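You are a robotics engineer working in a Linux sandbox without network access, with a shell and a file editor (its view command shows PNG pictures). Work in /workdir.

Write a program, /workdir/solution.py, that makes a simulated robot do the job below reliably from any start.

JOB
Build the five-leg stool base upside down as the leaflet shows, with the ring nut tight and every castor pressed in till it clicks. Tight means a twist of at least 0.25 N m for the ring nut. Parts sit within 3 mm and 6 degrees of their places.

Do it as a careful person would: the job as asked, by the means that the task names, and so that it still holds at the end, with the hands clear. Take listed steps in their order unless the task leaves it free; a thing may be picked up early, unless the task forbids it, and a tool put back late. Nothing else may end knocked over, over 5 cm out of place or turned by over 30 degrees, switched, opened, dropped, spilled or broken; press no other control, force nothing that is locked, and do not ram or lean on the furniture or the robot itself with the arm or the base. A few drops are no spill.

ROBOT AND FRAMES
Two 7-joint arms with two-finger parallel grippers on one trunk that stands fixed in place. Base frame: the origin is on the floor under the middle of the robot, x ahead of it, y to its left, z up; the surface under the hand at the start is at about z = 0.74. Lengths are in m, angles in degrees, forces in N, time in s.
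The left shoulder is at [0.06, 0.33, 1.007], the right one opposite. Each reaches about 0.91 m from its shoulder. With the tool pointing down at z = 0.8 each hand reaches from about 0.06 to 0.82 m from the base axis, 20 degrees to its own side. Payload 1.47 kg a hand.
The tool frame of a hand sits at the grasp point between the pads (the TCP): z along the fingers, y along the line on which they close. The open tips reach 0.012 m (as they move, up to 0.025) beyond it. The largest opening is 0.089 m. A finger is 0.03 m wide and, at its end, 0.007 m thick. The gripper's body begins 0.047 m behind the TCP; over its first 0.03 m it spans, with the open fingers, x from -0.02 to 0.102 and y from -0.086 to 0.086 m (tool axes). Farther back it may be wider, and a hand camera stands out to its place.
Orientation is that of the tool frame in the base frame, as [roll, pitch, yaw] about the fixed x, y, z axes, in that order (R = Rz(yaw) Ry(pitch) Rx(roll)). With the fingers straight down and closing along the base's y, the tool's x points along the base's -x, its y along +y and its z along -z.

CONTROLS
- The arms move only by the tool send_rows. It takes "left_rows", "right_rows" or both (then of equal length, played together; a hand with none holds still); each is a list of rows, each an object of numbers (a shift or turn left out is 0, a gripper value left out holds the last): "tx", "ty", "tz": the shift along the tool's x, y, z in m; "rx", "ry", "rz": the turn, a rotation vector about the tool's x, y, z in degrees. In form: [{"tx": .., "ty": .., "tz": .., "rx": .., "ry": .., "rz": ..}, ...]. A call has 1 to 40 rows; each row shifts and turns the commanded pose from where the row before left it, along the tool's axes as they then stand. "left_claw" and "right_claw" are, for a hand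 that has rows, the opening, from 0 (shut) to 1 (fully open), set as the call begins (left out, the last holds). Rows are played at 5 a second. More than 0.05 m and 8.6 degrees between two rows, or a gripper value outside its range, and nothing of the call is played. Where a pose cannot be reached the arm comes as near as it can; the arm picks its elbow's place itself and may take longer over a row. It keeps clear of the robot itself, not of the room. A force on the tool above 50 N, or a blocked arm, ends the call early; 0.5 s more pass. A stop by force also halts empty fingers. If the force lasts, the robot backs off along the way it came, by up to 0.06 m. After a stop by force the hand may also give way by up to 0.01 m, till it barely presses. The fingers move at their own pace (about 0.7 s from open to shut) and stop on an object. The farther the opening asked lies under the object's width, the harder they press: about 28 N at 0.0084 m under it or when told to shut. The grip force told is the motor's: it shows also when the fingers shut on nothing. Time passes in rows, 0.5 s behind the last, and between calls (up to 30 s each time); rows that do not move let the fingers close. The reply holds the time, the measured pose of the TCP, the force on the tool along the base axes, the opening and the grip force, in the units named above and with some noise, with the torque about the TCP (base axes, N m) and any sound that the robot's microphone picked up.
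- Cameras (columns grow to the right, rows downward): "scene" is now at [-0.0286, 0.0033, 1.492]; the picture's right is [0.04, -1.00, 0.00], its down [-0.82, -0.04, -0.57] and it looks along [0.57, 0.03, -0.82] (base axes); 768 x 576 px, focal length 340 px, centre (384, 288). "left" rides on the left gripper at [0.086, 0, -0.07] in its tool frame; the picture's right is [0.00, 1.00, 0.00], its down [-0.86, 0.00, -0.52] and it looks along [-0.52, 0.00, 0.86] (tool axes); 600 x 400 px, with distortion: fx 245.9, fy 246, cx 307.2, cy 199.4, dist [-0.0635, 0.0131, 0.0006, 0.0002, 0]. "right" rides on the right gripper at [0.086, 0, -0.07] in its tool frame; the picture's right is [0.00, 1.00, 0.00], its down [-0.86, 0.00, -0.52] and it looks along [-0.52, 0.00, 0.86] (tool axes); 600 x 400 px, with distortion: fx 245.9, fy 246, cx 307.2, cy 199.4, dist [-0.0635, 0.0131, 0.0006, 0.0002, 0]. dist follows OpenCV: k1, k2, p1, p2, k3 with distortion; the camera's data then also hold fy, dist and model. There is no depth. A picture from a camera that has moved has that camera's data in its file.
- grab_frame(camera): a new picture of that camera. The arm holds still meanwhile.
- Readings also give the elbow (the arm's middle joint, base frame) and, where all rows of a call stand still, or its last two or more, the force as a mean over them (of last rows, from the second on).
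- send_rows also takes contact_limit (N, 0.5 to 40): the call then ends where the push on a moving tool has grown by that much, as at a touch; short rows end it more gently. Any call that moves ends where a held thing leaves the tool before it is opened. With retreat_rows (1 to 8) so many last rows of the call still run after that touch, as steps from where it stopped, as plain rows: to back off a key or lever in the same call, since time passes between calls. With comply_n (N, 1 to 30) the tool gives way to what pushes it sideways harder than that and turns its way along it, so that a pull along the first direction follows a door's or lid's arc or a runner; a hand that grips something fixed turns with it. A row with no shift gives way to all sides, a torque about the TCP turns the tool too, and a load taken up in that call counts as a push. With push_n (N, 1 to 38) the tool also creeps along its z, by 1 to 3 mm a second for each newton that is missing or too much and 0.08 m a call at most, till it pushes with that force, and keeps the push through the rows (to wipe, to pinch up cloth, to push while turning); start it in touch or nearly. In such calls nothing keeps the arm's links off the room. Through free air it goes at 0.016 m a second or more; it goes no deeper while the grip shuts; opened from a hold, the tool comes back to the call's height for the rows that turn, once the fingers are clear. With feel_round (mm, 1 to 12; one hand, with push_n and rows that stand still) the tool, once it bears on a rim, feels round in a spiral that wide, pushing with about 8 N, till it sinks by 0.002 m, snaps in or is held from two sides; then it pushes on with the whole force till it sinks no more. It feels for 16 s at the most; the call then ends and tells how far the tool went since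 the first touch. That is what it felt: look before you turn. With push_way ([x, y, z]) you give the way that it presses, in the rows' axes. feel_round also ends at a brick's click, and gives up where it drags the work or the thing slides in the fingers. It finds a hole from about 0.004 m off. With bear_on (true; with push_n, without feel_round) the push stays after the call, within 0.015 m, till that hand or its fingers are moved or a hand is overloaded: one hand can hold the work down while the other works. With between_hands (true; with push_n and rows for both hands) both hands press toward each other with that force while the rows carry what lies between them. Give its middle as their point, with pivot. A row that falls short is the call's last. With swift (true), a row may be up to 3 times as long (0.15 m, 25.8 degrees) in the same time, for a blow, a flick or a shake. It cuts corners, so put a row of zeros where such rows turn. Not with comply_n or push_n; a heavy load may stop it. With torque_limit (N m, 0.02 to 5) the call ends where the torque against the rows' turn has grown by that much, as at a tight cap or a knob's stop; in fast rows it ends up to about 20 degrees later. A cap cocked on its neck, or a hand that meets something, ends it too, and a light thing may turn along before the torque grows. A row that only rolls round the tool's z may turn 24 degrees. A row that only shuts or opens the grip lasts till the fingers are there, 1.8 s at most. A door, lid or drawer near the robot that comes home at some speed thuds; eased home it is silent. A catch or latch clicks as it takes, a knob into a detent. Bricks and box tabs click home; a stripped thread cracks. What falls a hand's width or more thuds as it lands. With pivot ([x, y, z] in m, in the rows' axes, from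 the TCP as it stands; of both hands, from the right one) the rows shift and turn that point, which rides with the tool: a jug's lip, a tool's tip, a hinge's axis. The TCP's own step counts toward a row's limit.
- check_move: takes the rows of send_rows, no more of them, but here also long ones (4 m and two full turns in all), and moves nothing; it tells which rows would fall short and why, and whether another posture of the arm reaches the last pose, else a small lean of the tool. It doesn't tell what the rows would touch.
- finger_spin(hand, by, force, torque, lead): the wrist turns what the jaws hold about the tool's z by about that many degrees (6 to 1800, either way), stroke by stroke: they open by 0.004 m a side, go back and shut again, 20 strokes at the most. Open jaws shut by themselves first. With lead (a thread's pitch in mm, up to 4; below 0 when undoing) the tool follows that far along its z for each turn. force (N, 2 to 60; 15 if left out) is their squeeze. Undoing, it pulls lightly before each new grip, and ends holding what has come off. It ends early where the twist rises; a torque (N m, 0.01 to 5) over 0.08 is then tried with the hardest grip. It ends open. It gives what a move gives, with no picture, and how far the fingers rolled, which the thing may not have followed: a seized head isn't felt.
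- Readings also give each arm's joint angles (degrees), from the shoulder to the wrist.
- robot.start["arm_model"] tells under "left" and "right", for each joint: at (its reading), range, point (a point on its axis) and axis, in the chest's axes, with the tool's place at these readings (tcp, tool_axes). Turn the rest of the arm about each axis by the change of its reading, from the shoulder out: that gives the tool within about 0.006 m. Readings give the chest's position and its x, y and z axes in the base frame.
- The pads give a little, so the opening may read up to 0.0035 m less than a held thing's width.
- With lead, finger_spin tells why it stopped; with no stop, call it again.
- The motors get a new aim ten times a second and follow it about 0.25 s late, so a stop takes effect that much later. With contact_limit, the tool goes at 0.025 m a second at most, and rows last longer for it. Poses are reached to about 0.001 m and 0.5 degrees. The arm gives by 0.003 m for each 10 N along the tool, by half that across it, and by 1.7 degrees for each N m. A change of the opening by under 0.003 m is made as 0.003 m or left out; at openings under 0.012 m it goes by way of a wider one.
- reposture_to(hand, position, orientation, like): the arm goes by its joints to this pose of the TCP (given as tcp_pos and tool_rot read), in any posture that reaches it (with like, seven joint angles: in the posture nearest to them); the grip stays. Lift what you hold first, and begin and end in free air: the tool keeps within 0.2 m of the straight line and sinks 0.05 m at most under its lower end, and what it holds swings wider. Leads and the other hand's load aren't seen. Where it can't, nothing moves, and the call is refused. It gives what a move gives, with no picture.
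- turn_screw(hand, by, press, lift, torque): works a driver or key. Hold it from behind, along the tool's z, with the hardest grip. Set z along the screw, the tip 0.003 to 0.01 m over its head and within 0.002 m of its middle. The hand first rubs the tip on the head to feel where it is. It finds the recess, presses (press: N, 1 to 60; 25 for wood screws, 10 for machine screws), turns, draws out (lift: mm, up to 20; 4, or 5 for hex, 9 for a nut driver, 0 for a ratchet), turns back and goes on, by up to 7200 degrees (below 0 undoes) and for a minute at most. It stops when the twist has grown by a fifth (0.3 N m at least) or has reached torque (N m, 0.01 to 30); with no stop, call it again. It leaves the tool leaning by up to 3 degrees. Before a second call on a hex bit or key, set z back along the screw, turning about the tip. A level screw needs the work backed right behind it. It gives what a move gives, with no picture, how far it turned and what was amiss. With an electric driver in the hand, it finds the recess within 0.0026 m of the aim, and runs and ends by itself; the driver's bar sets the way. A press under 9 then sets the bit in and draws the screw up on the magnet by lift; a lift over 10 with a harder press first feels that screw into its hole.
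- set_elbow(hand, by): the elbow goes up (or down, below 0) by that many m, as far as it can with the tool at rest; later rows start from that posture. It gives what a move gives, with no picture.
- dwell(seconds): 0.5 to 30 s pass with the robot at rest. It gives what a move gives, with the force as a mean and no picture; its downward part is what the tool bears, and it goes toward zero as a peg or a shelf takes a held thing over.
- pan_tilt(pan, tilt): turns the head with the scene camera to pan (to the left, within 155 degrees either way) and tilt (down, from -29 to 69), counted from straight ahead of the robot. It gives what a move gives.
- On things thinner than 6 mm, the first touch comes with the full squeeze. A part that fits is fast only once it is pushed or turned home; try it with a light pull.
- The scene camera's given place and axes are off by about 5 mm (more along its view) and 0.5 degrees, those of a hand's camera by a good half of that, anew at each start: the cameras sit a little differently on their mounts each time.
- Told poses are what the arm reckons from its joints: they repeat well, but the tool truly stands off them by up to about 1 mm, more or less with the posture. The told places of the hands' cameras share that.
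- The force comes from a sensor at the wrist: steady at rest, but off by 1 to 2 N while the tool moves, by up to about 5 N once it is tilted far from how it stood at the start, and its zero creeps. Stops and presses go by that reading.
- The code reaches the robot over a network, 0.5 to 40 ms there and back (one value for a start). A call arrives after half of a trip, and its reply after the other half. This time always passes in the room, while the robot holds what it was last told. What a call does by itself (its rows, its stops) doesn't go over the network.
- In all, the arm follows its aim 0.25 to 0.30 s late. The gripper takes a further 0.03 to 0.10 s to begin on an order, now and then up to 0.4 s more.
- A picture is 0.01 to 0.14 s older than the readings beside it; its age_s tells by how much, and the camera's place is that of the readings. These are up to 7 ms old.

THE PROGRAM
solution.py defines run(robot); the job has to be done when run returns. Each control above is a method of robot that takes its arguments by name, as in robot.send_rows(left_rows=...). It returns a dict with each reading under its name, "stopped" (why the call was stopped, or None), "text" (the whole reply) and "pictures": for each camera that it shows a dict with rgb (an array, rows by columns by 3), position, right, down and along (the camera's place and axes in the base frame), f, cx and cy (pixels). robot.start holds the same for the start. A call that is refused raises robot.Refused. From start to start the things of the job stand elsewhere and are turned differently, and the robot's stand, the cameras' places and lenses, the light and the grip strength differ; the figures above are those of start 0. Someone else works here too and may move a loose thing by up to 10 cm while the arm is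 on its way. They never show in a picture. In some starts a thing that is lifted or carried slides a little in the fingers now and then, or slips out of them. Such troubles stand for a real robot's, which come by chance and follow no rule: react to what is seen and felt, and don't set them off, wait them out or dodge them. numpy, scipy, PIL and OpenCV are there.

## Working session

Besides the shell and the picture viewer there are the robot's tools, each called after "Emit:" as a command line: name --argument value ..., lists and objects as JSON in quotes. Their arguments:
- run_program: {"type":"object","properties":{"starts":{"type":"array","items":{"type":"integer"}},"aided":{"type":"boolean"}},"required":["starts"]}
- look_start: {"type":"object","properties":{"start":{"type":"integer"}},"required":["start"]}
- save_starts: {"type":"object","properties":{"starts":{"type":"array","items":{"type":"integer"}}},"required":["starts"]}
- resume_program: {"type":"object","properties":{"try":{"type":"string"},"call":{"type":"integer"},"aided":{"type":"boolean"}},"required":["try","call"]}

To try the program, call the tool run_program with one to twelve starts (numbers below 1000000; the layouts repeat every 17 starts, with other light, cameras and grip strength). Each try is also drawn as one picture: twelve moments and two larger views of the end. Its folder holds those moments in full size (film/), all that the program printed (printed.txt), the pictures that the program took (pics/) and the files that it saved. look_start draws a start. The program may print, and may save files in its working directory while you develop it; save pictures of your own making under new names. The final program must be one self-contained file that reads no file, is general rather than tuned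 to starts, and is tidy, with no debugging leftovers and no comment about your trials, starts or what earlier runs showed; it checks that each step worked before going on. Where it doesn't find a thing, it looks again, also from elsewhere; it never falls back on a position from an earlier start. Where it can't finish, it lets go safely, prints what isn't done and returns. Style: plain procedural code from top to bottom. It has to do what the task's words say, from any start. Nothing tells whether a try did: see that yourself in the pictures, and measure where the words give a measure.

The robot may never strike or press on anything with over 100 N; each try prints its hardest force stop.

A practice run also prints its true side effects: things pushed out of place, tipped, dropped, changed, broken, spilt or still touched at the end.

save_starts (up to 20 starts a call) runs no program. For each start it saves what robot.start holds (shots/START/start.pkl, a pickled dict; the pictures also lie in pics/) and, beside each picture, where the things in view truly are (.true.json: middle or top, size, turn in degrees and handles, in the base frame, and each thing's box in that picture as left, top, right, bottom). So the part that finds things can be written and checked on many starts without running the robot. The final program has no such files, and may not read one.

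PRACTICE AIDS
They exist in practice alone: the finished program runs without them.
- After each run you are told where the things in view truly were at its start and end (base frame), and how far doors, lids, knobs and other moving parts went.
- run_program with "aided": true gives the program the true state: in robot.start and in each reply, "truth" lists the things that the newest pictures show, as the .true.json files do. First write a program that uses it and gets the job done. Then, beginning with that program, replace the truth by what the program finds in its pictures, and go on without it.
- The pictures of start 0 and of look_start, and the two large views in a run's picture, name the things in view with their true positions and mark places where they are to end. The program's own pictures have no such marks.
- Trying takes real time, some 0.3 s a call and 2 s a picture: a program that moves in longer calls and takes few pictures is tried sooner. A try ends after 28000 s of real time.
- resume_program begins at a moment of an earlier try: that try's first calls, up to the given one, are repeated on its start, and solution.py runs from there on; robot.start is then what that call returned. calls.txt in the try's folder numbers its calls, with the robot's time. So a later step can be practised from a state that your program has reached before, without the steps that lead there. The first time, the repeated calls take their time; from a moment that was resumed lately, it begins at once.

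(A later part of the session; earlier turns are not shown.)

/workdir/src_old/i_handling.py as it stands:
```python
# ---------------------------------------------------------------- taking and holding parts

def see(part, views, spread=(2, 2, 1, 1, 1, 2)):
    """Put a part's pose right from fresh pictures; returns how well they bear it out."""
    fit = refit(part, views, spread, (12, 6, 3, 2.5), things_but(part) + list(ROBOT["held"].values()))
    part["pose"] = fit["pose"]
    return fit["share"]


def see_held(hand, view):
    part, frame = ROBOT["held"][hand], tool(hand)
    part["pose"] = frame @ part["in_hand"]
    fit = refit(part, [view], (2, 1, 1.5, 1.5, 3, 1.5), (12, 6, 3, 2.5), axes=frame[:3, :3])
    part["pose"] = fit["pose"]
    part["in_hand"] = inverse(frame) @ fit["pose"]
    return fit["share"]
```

```bash
cd /workdir && cat src/g_motion.py src/h_grasps.py
```

```text
# ---------------------------------------------------------------- moving

CAMERA_ON_TOOL = shift(0.0863, 0, -0.0707) @ turn(Y, -31.14) @ turn(Z, 90)


def hand_points(width):
    """Points on the outside of a hand at this opening (tool frame)."""
    points = []
    for middle, half in zip(*hand_boxes(width)):
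        spacing = 0.009 if middle[2] > -0.04 else 0.02
        axes = [np.linspace(-1, 1, int(2 * size / spacing) + 2) for size in half]
        grid = np.stack(np.meshgrid(*axes), -1).reshape(-1, 3)
        points.append(middle + half * grid[np.abs(grid).max(1) == 1])
    return np.vstack(points)


def clearance(frames, points, things):
    """For each pose, how near these points of it come to the room, the arms' feet or things."""
    result = [np.zeros(0)]
    for first in range(0, len(frames), 200):
        placed = apply(frames[first:first + 200], points)
        feet = [length((placed - shoulder(hand))[..., :2]) - 0.07 for hand in HANDS]
        result.append(np.minimum.reduce([room_gap(placed), gap_to(things, placed, 0.022), *feet]).min(1))
    return np.concatenate(result)


def rows_between(start, end, step):
    """Rows that carry the tool from one pose to another along a straight line."""
    way = inverse(start) @ end
    spin = Rotation.from_matrix(way[:3, :3]).as_rotvec()
    count = min(36, int(max(length(way[:3, 3]) / step, np.degrees(length(spin)) / 8)) + 1)
    rows = []
    for k in range(count):
        move = Rotation.from_rotvec(-spin * k / count).apply(way[:3, 3])
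        values = np.concatenate([move, np.degrees(spin)]) / count
        rows.append(dict(zip(("tx", "ty", "tz", "rx", "ry", "rz"), values.tolist())))
    return rows


def play(hand, rows, width=None, **options):
    """Play rows; returns why they were stopped, or None."""
    if width is not None:
        options[hand + "_claw"] = float(np.clip(width / FULL_OPENING, 0, 1))
    return command("send_rows", **{hand + "_rows": rows}, **options)["stopped"]


def glide(hand, target, step=0.025, **options):
    return play(hand, rows_between(tool(hand), target, step) + [{}], **options)


def set_opening(hand, width):
    play(hand, [{}] * 3, width)


def way_is_clear(hand, start, end, points, things):
    """Whether the arm and these points of the hand stay clear between two postures."""
    postures = np.linspace(start, end, int(np.abs(end - start).max() / 0.05) + 6)
    gap = arm_gap(hand, postures, joints(other(hand)))
    if gap.min() < min(0.024, gap[0], gap[-1]) - 0.004:
        return False
    tools = forward(hand, postures)[0]
    gone = np.cumsum(length(np.diff(tools[:, :3, 3], axis=0, prepend=tools[:1, :3, 3])))
    gap = clearance(tools, points, things)
    need = np.minimum(gap[0] + 0.1 * gone, gap[-1] + 0.1 * (gone[-1] - gone)) - 0.003
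    return (gap > np.minimum(need, 0.018)).all()


def rest_pose(hand):
    if hand == "left":
        return downward((0.42, 0.54, 1.08), 15)
    return downward((0.46, ROOM["wall"] + 0.2, 1.12), 0)


def detours(hand, target, goal):
    """Tool poses and postures to go by: the way's two ends, raised and drawn in, and the resting place."""
    rest, frames = rest_pose(hand), [rest_pose(hand), downward((0.45, shoulder(hand)[1] / 2, 1.05), 0)]
    for end in (tool(hand), target):
        inward = (rest[:3, 3] - end[:3, 3]) * [1, 1, 0]
        frames += [shift(*(share * inward + rise * Z)) @ end
                   for share, rise in ((0, 0.05), (0.1, 0.1), (0.3, 0.17), (0.7, max(0, 1.05 - end[2, 3])))]
        frames.append(downward(end[:3, 3] + 0.3 * inward + 0.15 * Z, heading_of(end[:3, 3] - shoulder(hand))))
    postures, cost = postures_for(hand, np.array(frames), joints(other(hand)), (joints(hand) + goal) / 2)
    swung = [end + np.radians([inward, -15, 0, 0, 0, 0, 0]) for end in (joints(hand), goal) for inward in (0, 20, 40)]
    postures = np.vstack([postures[np.isfinite(cost)], swung])
    postures = postures[np.isfinite(strain(hand, postures, joints(other(hand))))]
    return forward(hand, postures)[0], postures


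def travel(hand, target, then=None):
    """Bring the tool to a pose through free air, in an easy posture; False where there is no way."""
    here, beside, load = joints(hand), joints(other(hand)), ROBOT["held"].get(hand)
    points, things = hand_points(opening(hand)), without(ROOM["parts"], load)
    if load:
        points = np.vstack([points, apply(load["in_hand"], MODELS[load["kind"]]["skin"][:250])])
    goal, cost = postures_for(hand, target[None], beside, here, None if then is None else then[None])
    if np.isinf(cost[0]):
        return False
    frames, postures = detours(hand, target, goal[0])
    usable = clearance(frames, points, things) > 0.02
    stops = [(target, goal[0]), (None, here), *zip(frames[usable], postures[usable])]
    routes, reached = [(0.0, 0.0, [1])], set()
    while routes:
        _, spent, route = heapq.heappop(routes)
        posture = stops[route[-1]][1]
        if route[-1] in reached or (route[1:] and not way_is_clear(hand, stops[route[-2]][1], posture, points, things)):
            continue
        if route[-1] == 0:
            return all(swing(hand, *stops[k]) for k in route[1:])
        reached.add(route[-1])
        for k, (_, onward) in enumerate(stops):
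            total = spent + 0.6 + length(onward - posture)
            heapq.heappush(routes, (total + length(goal[0] - onward) + 0.6 * (k > 0), total, route + [k]))
    return False


def swing(hand, target, posture):
    """Go by the joints; a way that the robot turns down is split in two."""
    stops = [(target, posture)]
    while stops:
        frame, like = stops[-1]
        angles = Rotation.from_matrix(frame[:3, :3]).as_euler("xyz", degrees=True)
        try:
            reply = command("reposture_to", hand=hand, position=frame[:3, 3].tolist(),
                            orientation=angles.tolist(), like=np.degrees(like).tolist())
        except ROBOT["link"].Refused:
            if np.abs(like - joints(hand)).max() < 0.3:
                return False
            halfway = (like + joints(hand)) / 2
            stops.append((forward(hand, halfway[None])[0][0], halfway))
            continue
        require(not reply["stopped"], f"the {hand} arm was stopped on its way")
        stops.pop()
    return True


def go(hand, target, then=None):
    require(travel(hand, target, then), f"there is no free way for the {hand} arm")


def park(hand):
    if length(tool(hand)[:3, 3] - rest_pose(hand)[:3, 3]) > 0.02:
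        go(hand, rest_pose(hand))
    ROBOT["rest"][hand] = joints(hand)


# ---------------------------------------------------------------- looking

def look(camera):
    """A new picture, taken once the arm has come to rest."""
    if camera in HANDS:
        play(camera, [{}])
    return make_view(camera, command("grab_frame", camera=camera)["pictures"][camera])


def look_around(hand, point, distance, count):
    """Up to count pictures of a point from different sides."""
    park(other(hand))
    views, outward = [], heading_of(point - shoulder(hand))
    for side, pitch in ((-80, 5), (0, 31), (80, 5), (140, 15), (-140, 15), (-45, 5), (45, 5), (0, 5),
                        (-50, 60), (50, 60), (0, 60), (-45, 31), (45, 31), (0, 45)):
        frame = downward((0, 0, 0), outward + side, pitch)
        camera = frame @ CAMERA_ON_TOOL
        if len(views) < count and all(angle_between(view["told"][:3, 2], camera[:3, 2]) > 14 for view in views):
            if travel(hand, shift(*(point - camera[:3, 3] - distance * camera[:3, 2])) @ frame):
                views.append(look(hand))
    return views


def look_everywhere():
    """Pictures of the whole table, from both hands and the head."""
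    near, far, wall = max(0.43, ROOM["front"] + 0.14), min(0.68, ROOM["front"] + 0.38), ROOM["wall"]
    rounds = {"left": [(near + 0.02, 0.45, 0, 0), (far + 0.02, 0.47, 0, 31), (far, 0.42, -90, 0),
                       (near, 0.42, -90, 0), (near + 0.06, 0.2, -30, 20)],
              "right": [(near + 0.02, wall + 0.24, 0, 0), (near, wall + 0.19, -90, 20), (far, wall + 0.19, -90, 20),
                        (far + 0.02, wall + 0.22, 0, 31), (far, wall + 0.27, 90, 0), (near, wall + 0.28, 90, 0),
                        (near + 0.08, -0.04, 30, 20)]}
    views = []
    for hand in HANDS:
        park(other(hand))
        for x, y, heading, pitch in rounds[hand]:
            if travel(hand, downward((x, y, ROOM["table"] + 0.26), heading, pitch)):
                views.append(look(hand))
    park("right")
    return views + [look("scene")]


def whole_table(views):
    return paint_volume(views, (ROOM["front"] - 0.1, ROOM["wall"] - 0.04), (ROOM["front"] + 0.7, 0.8))


def nearer_hand(point):
    return min(HANDS, key=lambda hand: length(point - shoulder(hand)) + 0.25 * (hand in ROBOT["held"]))


def note_found(part, fit):
    move(part, fit["pose"])
    part["firm"] = fit.get("firm", False)


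def hunt(part):
    """Find a part that may not be where it was: at that place, around it, then on the whole table."""
    kind, things = part["kind"], things_but(part)
    point = np.append(middle_of(part)[:2], min(middle_of(part)[2], ROOM["table"] + 0.04))
    for hand in HANDS:
        if hand not in ROBOT["held"] and opening(hand) < 0.06:
            set_opening(hand, FULL_OPENING)
    views = look_around(nearer_hand(point), point, 0.22 if kind in ("castor", "insert") else 0.3, 3 + (kind == "castor"))
    fit = full_fit(part, views, things) if views[1:] else {"share": 0}
    found = [fit] if fit["share"] > 0.42 and proven(fit, views, things) and not sunk(kind, fit["pose"], things) else []
    if views and not found:
        found = find(paint_volume(views, point[:2] - 0.2, point[:2] + 0.2), kind, 1, things)
    found = found or find(whole_table(views + look_everywhere()), kind, 1, things)
    require(found, f"the {kind} is not to be found")
    note_found(part, found[0])


def look_again():
    """Look at the whole table anew, and find the loose parts that are no longer where they were."""
    volume = whole_table(look_everywhere())
    for part in loose_parts():
        views = best_views(volume["views"], middle_of(part), 5)
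        share = refit(part, views, (2, 2, 2, 3, 3, 3), others=things_but(part))["share"] if views else 1
        if share < 0.3:
            for fit in find(volume, part["kind"], 1, things_but(part)):
                if fit["share"] > share + 0.1:
                    note_found(part, fit)
# ---------------------------------------------------------------- choosing grasps

ROUND = range(0, 360, 15)
STOP_COST = 4.0


def pinch(frame, width, depth, cost, use="fit", aside=0.0, spare=0.012):
    """A grasp whose pads close on the origin of frame, with the tips depth beyond it.

    Its use is to fit the part, only to carry it, to pass it to the other hand, or to fetch it from a bad place.
    """
    return {"pose": frame @ shift(aside, 0, depth - tip_reach(width)), "width": width, "open": width + spare,
            "cost": cost, "use": use}


def leg_grasps():
    grasps = []
    for x in (0.072, 0.1, 0.13, 0.16):
        width, top, cost = 0.0385 - 0.06 * x, 0.0488 - 0.121 * x, ((x - 0.085) / 0.06) ** 2
        for heading in (180, 0):
            for pitch in (-15, 0, 15, 30, 45):
                frame = downward((x, 0, top - (0.012 if x < 0.11 else 0.008)), heading, pitch)
                use = "fit" if x < 0.08 and 0 <= pitch <= 30 else "carry"
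                grasps.append(pinch(frame, width, 0.011, cost + 5 * (heading == 0 and use == "fit"), use))
    for side in (1, -1):
        frame = shift(0.155, 0.006 * side, 0.015) @ turn(X, -90 * side) @ downward((0, 0, 0), 0)
        grasps.append(pinch(frame, 0.031, 0.011, 1, "pass", spare=0.016))
    return grasps


def insert_grasps():
    grasps = [pinch(downward((0, 0, 0.0283), heading, pitch), 0.0232, 0.007, abs(pitch) / 60)
              for heading in ROUND for pitch in (-15, 0, 15, 30)]
    return grasps + [pinch(downward((0, 0, 0.0283), heading, pitch), 0.0232, 0.005, 1.5, "carry", aside)
                     for heading in ROUND[::2] for pitch in (-50, -35, 45, 60, 80) for aside in (-0.007, 0.007)]


def castor_grasps():
    """By the wheels' faces or treads; those in which the hand's camera doesn't see the stem cost more."""
    grasps = []
    for heading, last_seen in ((180, -15), (0, -30)):
        for pitch in range(-135, 136, 15):
            frame, cost = downward((0.014, 0, 0.059), heading, pitch), min(1, abs(pitch) / 60)
            if abs(pitch) <= 30:
                grasps.append(pinch(frame, 0.048, 0.012, cost + np.clip((pitch - last_seen) / 20, 0, 1.2)))
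            else:
                grasps.append(pinch(frame, 0.048, 0.012, cost + (heading == 0) / 2, "carry"))
            if abs(pitch) <= 105:
                grasps.append(pinch(downward((0.0175, 0, 0.059), heading + 90, pitch), 0.0545, 0.012, 1, "carry"))
    return grasps


GRASPS = {
    "hub": [pinch(downward((0, 0, 0.064), heading, pitch), 0.0385, 0.011, pitch / 60)
            for heading in ROUND for pitch in (0, 15, 30)],
    "leg": leg_grasps(),
    "plate": [pinch(downward((0, 0, 0.012), heading, pitch), 0.052, 0.0058 - pitch / 4000, pitch / 20)
              for heading in ROUND for pitch in (0, 10, 20)],
    "nut": [pinch(downward((0, 0, 0.01), heading, pitch), 0.055, 0.0062 - pitch / 4000, pitch / 20)
            for heading in ROUND for pitch in (0, 10, 20, 35)],
    "insert": insert_grasps(),
    "castor": castor_grasps(),
}
PRESSING = [grasp for grasp in GRASPS["castor"] if grasp["use"] == "fit"]

# Points of each part round which the fingers may close when none of the grasps above can be had.
HANDLES = {"hub": [(0, 0, 0.064)], "plate": [(0, 0, 0.012)], "nut": [(0, 0, 0.01)],
           "leg": [(x, 0, 0.032 - 0.1 * x) for x in (0.02, 0.05, 0.08, 0.11, 0.14, 0.17)] + [(0.2024, 0, 0.028)],
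           "insert": [(0, 0, 0.013), (0, 0, 0.028)], "castor": [(0.0192, 0, 0.059), (0, 0, 0.035), (0, 0, 0.015)]}


def effort(tools, width, things, hands=HANDS):
    """How hard it is for each hand, open to width, to come to each tool pose."""
    _, first, back = np.unique(tools.reshape(-1, 16).round(4) + 0.0, axis=0, return_index=True, return_inverse=True)
    tools, points = tools.reshape(-1, 4, 4)[first], hand_points(width)
    lean = angle_between(tools[:, :3, 2], -Z)
    cost = np.where(lean < 73, (lean / 45) ** 2 + (np.maximum(0, lean - 50) / 7) ** 2, np.inf)
    for backed, need in ((0.0, 0.0005), (0.025, 0.003), (0.05, 0.005), (0.075, 0.008)):
        live = np.isfinite(cost)
        gap = clearance(tools[live] @ shift(z=-backed), points, things)
        cost[live] += np.where(gap > need, (np.maximum(0, need + 0.005 - gap) / 0.005) ** 2, np.inf)
    live, result = np.isfinite(cost), np.array([cost] * len(hands))
    for costs, hand in zip(result, hands):
        costs[live] += postures_for(hand, tools[live], ROBOT["rest"][other(hand)], then=shift(z=0.07) @ tools[live])[1]
        costs += (np.maximum(0, ROBOT["arm"][hand]["side"] * tools[:, 1, 3] - 0.1) / 0.1) ** 2
    return result[:, back.ravel()]


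def efforts(frames, grasps, things):
    """The effort for each hand of holding a part at each of these poses with each grasp."""
    result = np.zeros((len(HANDS), len(frames), len(grasps)))
    widths, poses = (np.array([grasp[key] for grasp in grasps]) for key in ("open", "pose"))
    for width in np.unique(widths):
        tools = np.array(frames)[:, None] @ poses[widths == width]
        result[:, :, widths == width] = effort(tools, width, things).reshape(len(HANDS), len(frames), -1)
    return result + [grasp["cost"] for grasp in grasps]


def pick_efforts(part, grasps, things):
    """The effort of each grasp on a part where it is, for each hand; grasps that failed there count more."""
    cost = efforts([part["pose"]], grasps, things)[:, 0]
    for hand, failed in part["shunned"]:
        tools = part["pose"] @ np.array([grasp["pose"] for grasp in grasps])
        near = (length(tools[:, :3, 3] - failed[:3, 3]) < 0.015) & (np.abs(tools - failed).max((1, 2)) < 0.5)
        cost[HANDS.index(hand), near] += 2
    if holder_of(part):
        cost[HANDS.index(holder_of(part))] = np.inf
        cost[:, ~used_to(grasps, "fit")] = np.inf
    return cost


def fetching_grasps(part):
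    """The easiest ways, upright and slanted, in which the pads meet opposite sides of a part as it lies."""
    model, grasps = MODELS[part["kind"]], []
    turns = pose(part["pose"][:3, :3].T) @ np.array([downward((0, 0, 0), heading, pitch, roll) for heading in ROUND
                                                     for pitch in range(-45, 61, 15) for roll in range(-30, 31, 10)])
    for handle in HANDLES[part["kind"]]:
        near = length(model["skin"] - handle) < 0.045
        points = (model["skin"][near] - handle) @ turns[:, :3, :3]
        normals = model["normals"][near] @ turns[:, :3, :3]
        for depth in (0.011, 0.006):
            between = (np.abs(points[..., 0]) < 0.015) & (points[..., 2] < depth)
            sides = np.array([np.where(between, side * points[..., 1], -1) for side in (1, -1)])
            reach = sides.max(2)
            touch = (sides > reach[..., None] - 0.001)[..., None]
            spots, ways = ((touch * values).sum(2) / touch.sum(2) for values in (points, normals))
            slant, wedge = angle_between(spots[0] - spots[1], Y), length(ways[0] + ways[1]) / 2
            cost = 1.5 + slant / 15 + wedge / 0.15 + length(handle - model["middle"]) / 0.04 + (depth < 0.01)
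            for k in np.flatnonzero((slant < 35) & (wedge < 0.3) & (reach.sum(0) < 0.07)):
                frame = shift(*handle) @ turns[k] @ shift(y=(reach[0, k] - reach[1, k]) / 2)
                grasps.append(pinch(frame, 0.004 * np.ceil(reach[:, k].sum() / 0.004), depth, cost[k], "fetch", spare=0.01))
    cost, by_lean = pick_efforts(part, grasps, things_but()).min(0), [[], [], [], []]
    for k in np.argsort(cost)[:np.isfinite(cost).sum()]:
        chosen = by_lean[int(angle_between((part["pose"] @ grasps[k]["pose"])[:3, 2], -Z) / 20)]
        if len(chosen) < 8 and all(turn_between(grasp["pose"], grasps[k]["pose"]) > 20 for grasp in chosen):
            chosen.append(grasps[k])
    return sum(by_lean, [])


def used_to(grasps, *uses):
    return np.array([grasp["use"] in uses for grasp in grasps], bool)


def holder_of(part):
    return next((hand for hand, held in ROBOT["held"].items() if held is part), None)


# ---------------------------------------------------------------- choosing places

# How parts may be laid down besides upright, each way with a cost if the part topples from it.
LAYINGS = {"castor": [(turn(Y, 49), 0), (turn(Y, -91), 0), (turn(X, 90), 0), (turn(X, -90), 0), (turn(Y, 30), 2.5)],
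           "insert": [(np.eye(4), 0), (turn(Y, 81.5), 0), (turn(Y, 120), 2)],
           "nut": [(np.eye(4), 0), (turn(Y, 35), 3)]}


def place_at(seat, base=None, cost=0.0, uses=("fit",), giver=None):
    """A pose for a part, on another part or in the room, and the grasps with which it may be brought there.

    With a giver, the part is held at that pose for the other hand.
    """
    return {"seat": seat, "base": base, "cost": cost, "uses": uses, "giver": giver}


def pose_of(place):
    return place["seat"] if place["base"] is None else place["base"]["pose"] @ place["seat"]


def table_places(part, things):
    """Places on the table where a part can lie clear of these things: as it rests, or as it lay and may topple."""
    kind = part["kind"]
    solids, skin = without(things, *parts_of(*BOARDS)), MODELS[kind]["skin"][:150]
    lies = LAYINGS.get(kind, [(np.eye(4), 0)])
    if all(angle_between(lie[2, :3], part["pose"][2, :3]) > 8 for lie, _ in lies):
        lies = lies + [(pose(part["pose"][:3, :3]), 9 if kind == "castor" and part["pose"][2, 2] > 0.9 else 3)]
    costs = np.repeat([cost for _, cost in lies], 12)
    lies = np.array([turn(Z, yaw) @ resting(kind, lie, ROOM["table"]) for lie, _ in lies for yaw in ROUND[::2]])
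    spots = grid_of(ROOM["front"] + np.arange(0.07, 0.42, 0.02), np.arange(-0.3, 0.58, 0.02), ROOM["table"] + 0.02)
    spots = spots.reshape(-1, 3)
    score = gap_to(solids, spots, 0.09) - 0.1 * length(spots[:, :2] - [0.45, 0.0])
    places, used = [], 0
    while used < (4 if kind in ("castor", "insert") else 6) and np.isfinite(score.max()):
        spot = spots[score.argmax()]
        frames = grounded(kind, shift(*spot[:2]) @ lies)
        body = apply(frames, skin)
        wider = body + 0.012 * unit((body - spot) * [1, 1, 0])
        good = (np.ptp(floor_under(np.hstack([body, wider])), axis=1) == 0) & (wider[..., 0].min(1) > ROOM["front"])
        good &= (gap_to(solids, body).min(1) > 0.015) & (room_gap(body + 0.05 * Z).min(1) > 0.04)
        places += [place_at(frames[k], None, costs[k], ("fit", "carry", "fetch")) for k in np.flatnonzero(good)]
        used += good.any()
        score[length(spots - spot) < (0.11 if good.any() else 0.03)] = -np.inf
    return places


def stopovers(part):
    """Places where a part can wait to be taken anew: the table or, for a leg on its side, the other hand."""
    places = table_places(part, things_but(part))
    for place in places:
        for earlier in part["stops"]:
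            if angle_between(place["seat"][2, :3], earlier[2, :3]) < 15:
                place["cost"] += 1 + 2 * (length((place["seat"] - earlier)[:3, 3]) < 0.08)
    if part["kind"] == "leg" and abs(part["pose"][2, 2]) < 0.7:
        for yaw in (-25, 0, 25, 155, 180, 205):
            for roll in (-45, 45):
                frame = shift(0.47, 0, ROOM["table"] + 0.16) @ turn(Z, yaw) @ turn(X, roll) @ shift(-0.11)
                places.append(place_at(frame, uses=("pass",), giver="right" if frame[1, 2] > 0 else "left"))
    return places


def place_efforts(places, grasps, things):
    """For each hand, place and grasp: the effort of bringing a part there, and that of taking it from there."""
    takes = efforts([pose_of(place) for place in places], grasps, things)
    gives = takes - [grasp["cost"] for grasp in grasps]
    for k, place in enumerate(places):
        gives[:, k, ~used_to(grasps, *place["uses"])] = np.inf
        if place["giver"]:
            side = HANDS.index(place["giver"])
            gives[1 - side, k] = takes[side, k] = takes[1 - side, k, ~used_to(grasps, "fit")] = np.inf
    return gives + np.array([[place["cost"]] for place in places]), takes


def plan(part, goals):
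    """The first carry of the easiest way to a goal: hand, grasp, and stopovers with their costs from there on."""
    grasps, things, stops = GRASPS[part["kind"]], things_but(part), []
    picks = pick_efforts(part, grasps, things)
    onward = place_efforts(goals, grasps, things)[0].min(1)
    if (picks + onward).min() > STOP_COST + 1.5 and not holder_of(part):
        stops, extra = stopovers(part), fetching_grasps(part)
        if extra:
            grasps, picks = grasps + extra, np.hstack([picks, pick_efforts(part, extra, things)])
            onward = np.hstack([onward, place_efforts(goals, extra, things)[0].min(1)])
    if stops:
        gives, takes = place_efforts(stops, grasps, things)
        for _ in range(4):
            values = (takes + onward[:, None]).min((0, 2)) + STOP_COST
            onward = np.minimum(onward, (gives + values[:, None]).min(1))
        stops = [{**stop, "cost": stop["cost"] + value} for stop, value in zip(stops, values) if np.isfinite(value)]
    total = picks + onward
    if np.isinf(total.min()):
        return None
    side, best = np.unravel_index(total.argmin(), total.shape)
    return HANDS[side], grasps[best], stops


def by_ease(hand, places):
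    """The places to which the hand can bring the part as it now holds it, the easiest first."""
    part = ROBOT["held"][hand]
    places = [place for place in places if place["giver"] in (None, hand) and part["grasp"]["use"] in place["uses"]]
    if not places:
        return []
    tools = np.array([pose_of(place) for place in places]) @ inverse(part["in_hand"])
    cost = effort(tools, part["grasp"]["open"], things_but(), [hand])[0] + [place["cost"] for place in places]
    return [places[k] for k in np.argsort(cost) if np.isfinite(cost[k])]
```

```bash
cd /workdir && cat src/i_handling.py
```

```text
# ---------------------------------------------------------------- taking and placing parts

# How high over its place a part is held while it is lined up.
LOOK_FROM = {"hub": 0.03, "leg": 0.043, "plate": 0.036, "nut": 0.02, "insert": 0.023, "castor": 0.06}
PLAY = (0.3, 0.3, 0.2, 0.1, 0.1, 1.5)
NEARBY = [np.eye(4), turn(Z, 2.3), turn(Z, -2.3), shift(0.004), shift(-0.004), shift(0, 0.004), shift(0, -0.004)]


def fit_together(part, views, *extra):
    """A part fitted to fresh pictures together with what is fitted to it, and with extra riders."""
    riders = [(rider, PLAY) for rider in riders_of(part) if all(rider is not more for more, _ in extra)] + list(extra)
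    spread = (3, 3, 1, 0.4, 0.4, 3) if part["kind"] == "castor" else (3, 3, 2, 4, 4, 4)
    if part["firm"]:
        spread = (3, 3, 0.05, 0.02, 0.02, 1 if part["state"] == "built" else 3)
    return refit(part, views, spread, CLOSE_UP, things_but(part, *(rider for rider, _ in riders)), riders=riders)


def see(part, views):
    """Put a part's pose right from fresh pictures; False where they don't show it at or near its place."""
    before, best = part["pose"], {"share": 0}
    for start in NEARBY if views else []:
        move(part, before @ start)
        fit = fit_together(part, views)
        if fit["share"] > best["share"] + 0.04:
            best = fit
        if best["share"] > 0.45:
            break
    move(part, best["pose"] if best["share"] > 0.33 else before)
    return best["share"] > 0.33


def shows(view, points):
    """The share of these points (base frame) that neither a hand nor its load hides."""
    return np.mean(~behind_hands(view, points) & ~behind_parts(camera_of(view)[:3, 3], points, view["load"]))


def ring(frame, radius):
    return np.array([(frame @ turn(Z, angle) @ shift(radius))[:3, 3] for angle in ROUND])


def stem_hidden(view, part):
    """Whether this is a castor whose stem the picture doesn't show, so that its tilt cannot be told."""
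    stem = ring(part["pose"] @ shift(z=0.008), 0.0075)
    return part["kind"] == "castor" and shows({**view, "load": [part]}, stem) < 0.45


def see_held(hand, view):
    """Find how a part sits in the fingers; if it has slid, look for it farther from where it was gripped."""
    part, frame = ROBOT["held"][hand], tool(hand)
    kind, loosely = part["kind"], part["grasp"]["use"] == "fetch"
    blind = not loosely and stem_hidden(view, {"kind": kind, "pose": frame @ part["gripped"]})
    spread = (2, 2, 2, 6, 6, 6) if loosely else (1.2, 1, 1.5, 0.5, 0.4, 0.5) if blind else (1.2, 1, 1.5, 1, 2, 1)

    def fitted(slide):
        guess = {"kind": kind, "pose": frame @ slide @ part["gripped"]}
        return refit(guess, [{**view, "load": []}], spread, CLOSE_UP, axes=frame[:3, :3])

    fit = fitted(np.eye(4))
    if fit["share"] < 0.42 and not blind:
        slides = [shift(x, 0, z) for x in (-0.004, 0, 0.004) for z in (-0.004, 0, 0.004, 0.008)]
        if loosely:
            slides = [turn(X, roll) @ turn(Z, yaw) for roll in (-20, 0, 20) for yaw in (-20, 0, 20)]
        trials = [fitted(slide @ turn(Y, pitch)) for slide in slides for pitch in range(-30, 31, 10)]
        trials = [trial for trial in trials if loosely or not stem_hidden(view, trial)]
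        slid = max([fit, *trials], key=lambda trial: trial["share"])
        if slid["share"] > fit["share"] + 0.06:
            fit, part["gripped"] = slid, inverse(frame) @ slid["pose"]
    if fit["share"] > 0.2:
        part["in_hand"] = inverse(frame) @ fit["pose"]
    part["pose"] = frame @ part["in_hand"]
    return fit["share"] > 0.2


def approach(hand, target, width):
    """Bring the open hand to a short way before a grasp; False where there is no way."""
    if other(hand) not in ROBOT["held"]:
        park(other(hand))
    set_opening(hand, width)
    return travel(hand, target @ shift(z=-0.075), target)


def close_in(hand, target):
    """The last part of the way to a grasp, ready to stop at a touch; then the fingers shut."""
    glide(hand, target @ shift(z=-0.045))
    glide(hand, target, contact_limit=5)
    require(length(tool(hand)[:3, 3] - target[:3, 3]) < 0.004, f"the {hand} hand met something")
    set_opening(hand, 0)


def back_off(hand, width):
    set_opening(hand, width)
    glide(hand, tool(hand) @ shift(z=-0.065))


def grip(hand, part, grasp):
    """Shut a hand on a part; False where the arm has no way to it."""
    part["shunned"].append((hand, part["pose"] @ grasp["pose"]))
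    if not approach(hand, part["pose"] @ grasp["pose"], grasp["open"]):
        return False
    views, points = [look(hand)], hand_points(grasp["open"])
    require(see(part, views), f"the {part['kind']} is not where it was")
    target = part["pose"] @ grasp["pose"]
    for thing in without(loose_parts(), part):
        if gap_to([thing], apply(target, points)).min() < 0.012:
            see(thing, views)
    if clearance(target[None], points, things_but(part))[0] < -0.001:
        return False
    close_in(hand, target)
    least = 0.6 * grasp["width"] if grasp["use"] == "fetch" else grasp["width"] - 0.005
    require(least < opening(hand) < grasp["open"] - 0.005, f"the {part['kind']} was not gripped well")
    in_hand = inverse(tool(hand)) @ part["pose"]
    miss = (in_hand - inverse(grasp["pose"]))[:3, 3]
    if opening(hand) < grasp["width"] + 0.003:
        in_hand = shift(miss[0], 0, miss[2]) @ inverse(grasp["pose"])
    part.update(grasp=grasp, gripped=in_hand, in_hand=in_hand, shunned=[], firm=False)
    ROBOT["held"][hand] = part
    return True


def pick(hand, part, grasp):
    """Take a part from where it lies or from the other hand; False where the arm has no way to it."""
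    giver = holder_of(part)
    if not grip(hand, part, grasp):
        return False
    if giver:
        del ROBOT["held"][giver]
        back_off(giver, 0.06)
        park(giver)
    else:
        axis = part["pose"][:3, 2] if part["pose"][2, 2] > 0.85 and part["kind"] == "castor" else Z
        stopped = glide(hand, shift(*0.03 * axis) @ tool(hand), step=0.008) or glide(hand, shift(z=0.04) @ tool(hand))
        require(not stopped, f"the {part['kind']} did not come up with the hand")
    require(opening(hand) > 0.005, f"the {part['kind']} slipped out")
    return True


def tool_over(hand, place, height):
    return shift(z=height) @ pose_of(place) @ inverse(ROBOT["held"][hand]["in_hand"])


def offset_from(hand, place):
    """Where the held part stands from its place."""
    return (tool(hand) @ ROBOT["held"][hand]["in_hand"] - pose_of(place))[:3, 3]


def hover(hand, place):
    """Carry the held part to a little over its place; False where there is no way."""
    if other(hand) not in ROBOT["held"]:
        park(other(hand))
    height = max(0.055, 0.025 + LOOK_FROM[ROBOT["held"][hand]["kind"]] * bool(place["base"]))
    return travel(hand, tool_over(hand, place, 0 if place["giver"] else height), tool_over(hand, place, 0))


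def carry(hand, places):
    """Carry the held part to the easiest of these places that there is a way to."""
    return next((place for place in by_ease(hand, places)[:12] if hover(hand, place)), None)


def line_up(hand, place):
    """Put the held part in line over its seat, by what the hand's camera shows of both."""
    part, base, height = ROBOT["held"][hand], place["base"], LOOK_FROM[ROBOT["held"][hand]["kind"]]
    for attempt in range(4):
        view = look(hand)
        require(see_held(hand, view), f"the {part['kind']} does not show in the {hand} hand")
        hidden = part["kind"] == "castor" and shows(view, ring(pose_of(place) @ shift(z=0.024), 0.0116)) < 0.5
        if (hidden or not see(base, [view])) and attempt == 0:
            require(see(base, look_around(hand, pose_of(place)[:3, 3], 0.26, 2)), f"the {base['kind']} has moved")
            require(hover(hand, place), f"there is no free way for the {hand} arm")
        offset = offset_from(hand, place)
        if length(offset[:2]) < 0.0006 and offset[2] < height + 0.003:
            return
        glide(hand, tool_over(hand, place, height))


def lower(hand, place, beyond):
    """Lower the part till it touches or is beyond its seat by so much; where it catches early, feel for the hole."""
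    part = ROBOT["held"][hand]
    entered, near, force = (0.021, 0.005, 15) if part["kind"] == "castor" else (0.005, 0.003, 7)
    if part["kind"] == "castor":
        glide(hand, tool_over(hand, place, 0.03))
    glide(hand, tool_over(hand, place, -beyond), step=0.004, contact_limit=5, comply_n=2)
    for attempt in range(3):
        if offset_from(hand, place)[2] > (0.01 if attempt == 2 else entered):
            play(hand, [{}] * 5, push_n=8, feel_round=4, push_way=(-tool(hand)[2, :3]).tolist())
        if offset_from(hand, place)[2] > near:
            down = shift(z=-offset_from(hand, place)[2] - beyond)
            glide(hand, down @ tool(hand), step=0.004, contact_limit=force, comply_n=2)
    require(offset_from(hand, place)[2] < 2 * near, f"the {part['kind']} did not go in")
    require(part["kind"] != "castor" or offset_from(hand, place)[2] > -0.0012, "the castor is not in its socket")


def bear_down(hand, force):
    """Push down in short steps, giving way sideways, till it clicks, slides or the force is there; then ease off."""
    start, zero, sent = tool(hand)[:3, 3], reading(hand, "contact_force"), np.zeros(3)
    ROBOT["heard"] = ""
    for _ in range(18):
        push = reading(hand, "contact_force") - zero
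        if "snap" in ROBOT["heard"] or push[2] > force or start[2] - tool(hand)[2, 3] > 0.014:
            break
        step = np.append(push[:2] / 6000, -np.clip((force - push[2]) / 3500, 0.0025, 0.008))
        glide(hand, shift(*step) @ tool(hand), step=0.002)
        sent += step
    glide(hand, shift(*(tool(hand)[:3, 3] - start - sent)) @ tool(hand), step=0.005)


def tamp(part, top, force):
    """Press down on a point of a part with the fingertips; returns how far over that point they came to rest."""
    frames = [pose((part["pose"] @ grasp["pose"])[:3, :3], top) for grasp in GRASPS[part["kind"]] if grasp["use"] == "fit"]
    frames = np.array([frame @ shift(0.015 * np.sign(round(frame[2, 0], 1)), 0, -tip_reach(0.014)) for frame in frames])
    cost = effort(frames, 0.014, things_but(part)) + [[length(tool(hand)[:3, 3] - top) > 0.15] for hand in HANDS]
    for side, best in zip(*np.unravel_index(np.argsort(cost, None)[:6], cost.shape)):
        hand, frame = HANDS[side], frames[best]
        if np.isfinite(cost[side, best]) and approach(hand, frame, 0.014):
            glide(hand, shift(z=0.015) @ frame)
            glide(hand, shift(z=-0.005) @ frame, step=0.002, contact_limit=4)
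            bear_down(hand, force)
            height = tool(hand)[2, 3] - frame[2, 3]
            glide(hand, shift(z=0.06) @ frame)
            return height
    raise Failed(f"the {part['kind']} cannot be pressed down")


def let_go(hand):
    part = ROBOT["held"].pop(hand)
    part["pose"] = tool(hand) @ part["in_hand"]
    back_off(hand, part["grasp"]["open"] + 0.002)


def put(hand, place):
    """Set the part that hovers over a place down there; one that is held out for the other hand stays."""
    part = ROBOT["held"][hand]
    see_held(hand, look(hand))
    if place["giver"]:
        return
    glide(hand, tool_over(hand, place, 0.025))
    glide(hand, tool_over(hand, place, -0.012), step=0.003, contact_limit=3)
    let_go(hand)
    part.update(pose=pose_of(place), firm=part["kind"] != "castor" and pose_of(place)[2, 2] > 0.999)
    part["stops"].append(part["pose"])
    if not (part["firm"] and see(part, [look(hand)])):
        hunt(part)


def bring(part, goals):
    """Get a part over one of the goals, by stopovers if need be: the hand that holds it, and the goal."""
    for _ in range(10):
        chosen = plan(part, goals)
        if not chosen:
            make_room(part, goals)
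            continue
        hand, grasp, stops = chosen
        if pick(hand, part, grasp):
            place = carry(hand, goals + stops) or carry(hand, stopovers(part))
            require(place, f"there is no place for the {part['kind']}")
            if any(place is goal for goal in goals):
                return hand, place
            put(hand, place)
    raise Failed(f"the {part['kind']} cannot be brought to its place")


def ease_of(part):
    """The least effort of taking a part, with a stopover counted in where the grasp cannot fit it."""
    grasps = GRASPS[part["kind"]]
    return (pick_efforts(part, grasps, things_but(part)) + STOP_COST * ~used_to(grasps, "fit")).min()


def make_room(part, goals):
    """Move aside the loose part that is most in the way."""
    skin = MODELS[part["kind"]]["skin"][:200]
    points = np.vstack([apply(part["pose"], skin), apply(pose_of(goals[0]), skin)])
    loose = without(loose_parts(), part)
    gaps = [gap_to([thing], points, 0.1).min() + np.isinf(ease_of(thing)) for thing in loose]
    require(min(gaps, default=1) < 0.08, f"the {part['kind']} is out of reach")
    put_aside(loose[int(np.argmin(gaps))])


def put_aside(part):
    """Lay a part down away from where it is and from where the legs are to go."""
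    ghosts = [{"kind": "leg", "pose": parts_of("hub")[0]["pose"] @ seat} for seat in LEG_SEATS]
    places = table_places(part, things_but() + ghosts)
    require(places and plan(part, places), f"the {part['kind']} is in the way")
    put(*bring(part, places))


def find_stool():
    """See that the hub stands where it was; if not, find it anew, by its legs once it has some."""
    hub = parts_of("hub")[0]
    before, legs = hub["pose"], parts_of("leg", state="built")
    if not legs:
        return hunt(hub)
    for leg in legs:
        move(leg, before @ leg["seat"])
    views = look_around(nearer_hand(before[:3, 3]), before[:3, 3], 0.3, 3)
    if see(hub, views):
        return
    views += look_everywhere()
    for leg in find(whole_table(views), "leg", 5, parts_of(*BOARDS)):
        move(hub, min((leg["pose"] @ inverse(seat) for seat in LEG_SEATS), key=lambda frame: turn_between(frame, before)))
        if see(hub, best_views(views, hub["pose"][:3, 3], 3)):
            return
    move(hub, before)
    raise Failed("the stool is not to be found")


def recover(part, thoroughly):
    """After a mishap: draw the hands back, set down what they hold, and find the stool and the part again."""
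    hub, lost = parts_of("hub")[0], [part] + without(ROBOT["held"].values(), part)
    command("dwell", seconds=1)
    for hand in HANDS:
        if hand in ROBOT["held"] and opening(hand) < 0.005:
            held = ROBOT["held"].pop(hand)
            held["pose"] = tool(hand) @ held["in_hand"]
        if hand not in ROBOT["held"] and tool(hand)[2, 3] < ROOM["table"] + 0.2:
            back_off(hand, max(opening(hand) + 0.012, 0.04))
    for hand in list(ROBOT["held"]):
        if glide(hand, shift(z=0.05) @ tool(hand), step=0.005, contact_limit=15):
            let_go(hand)
    if not holder_of(hub):
        find_stool()
    for hand, held in list(ROBOT["held"].items()):
        place = carry(hand, table_places(held, things_but()))
        require(place, f"there is no place for the {held['kind']}")
        put(hand, place)
        lost = without(lost, held)
    for thing in without(lost, hub):
        if thing["state"] == "loose":
            hunt(thing)
    if thoroughly:
        look_again()
```

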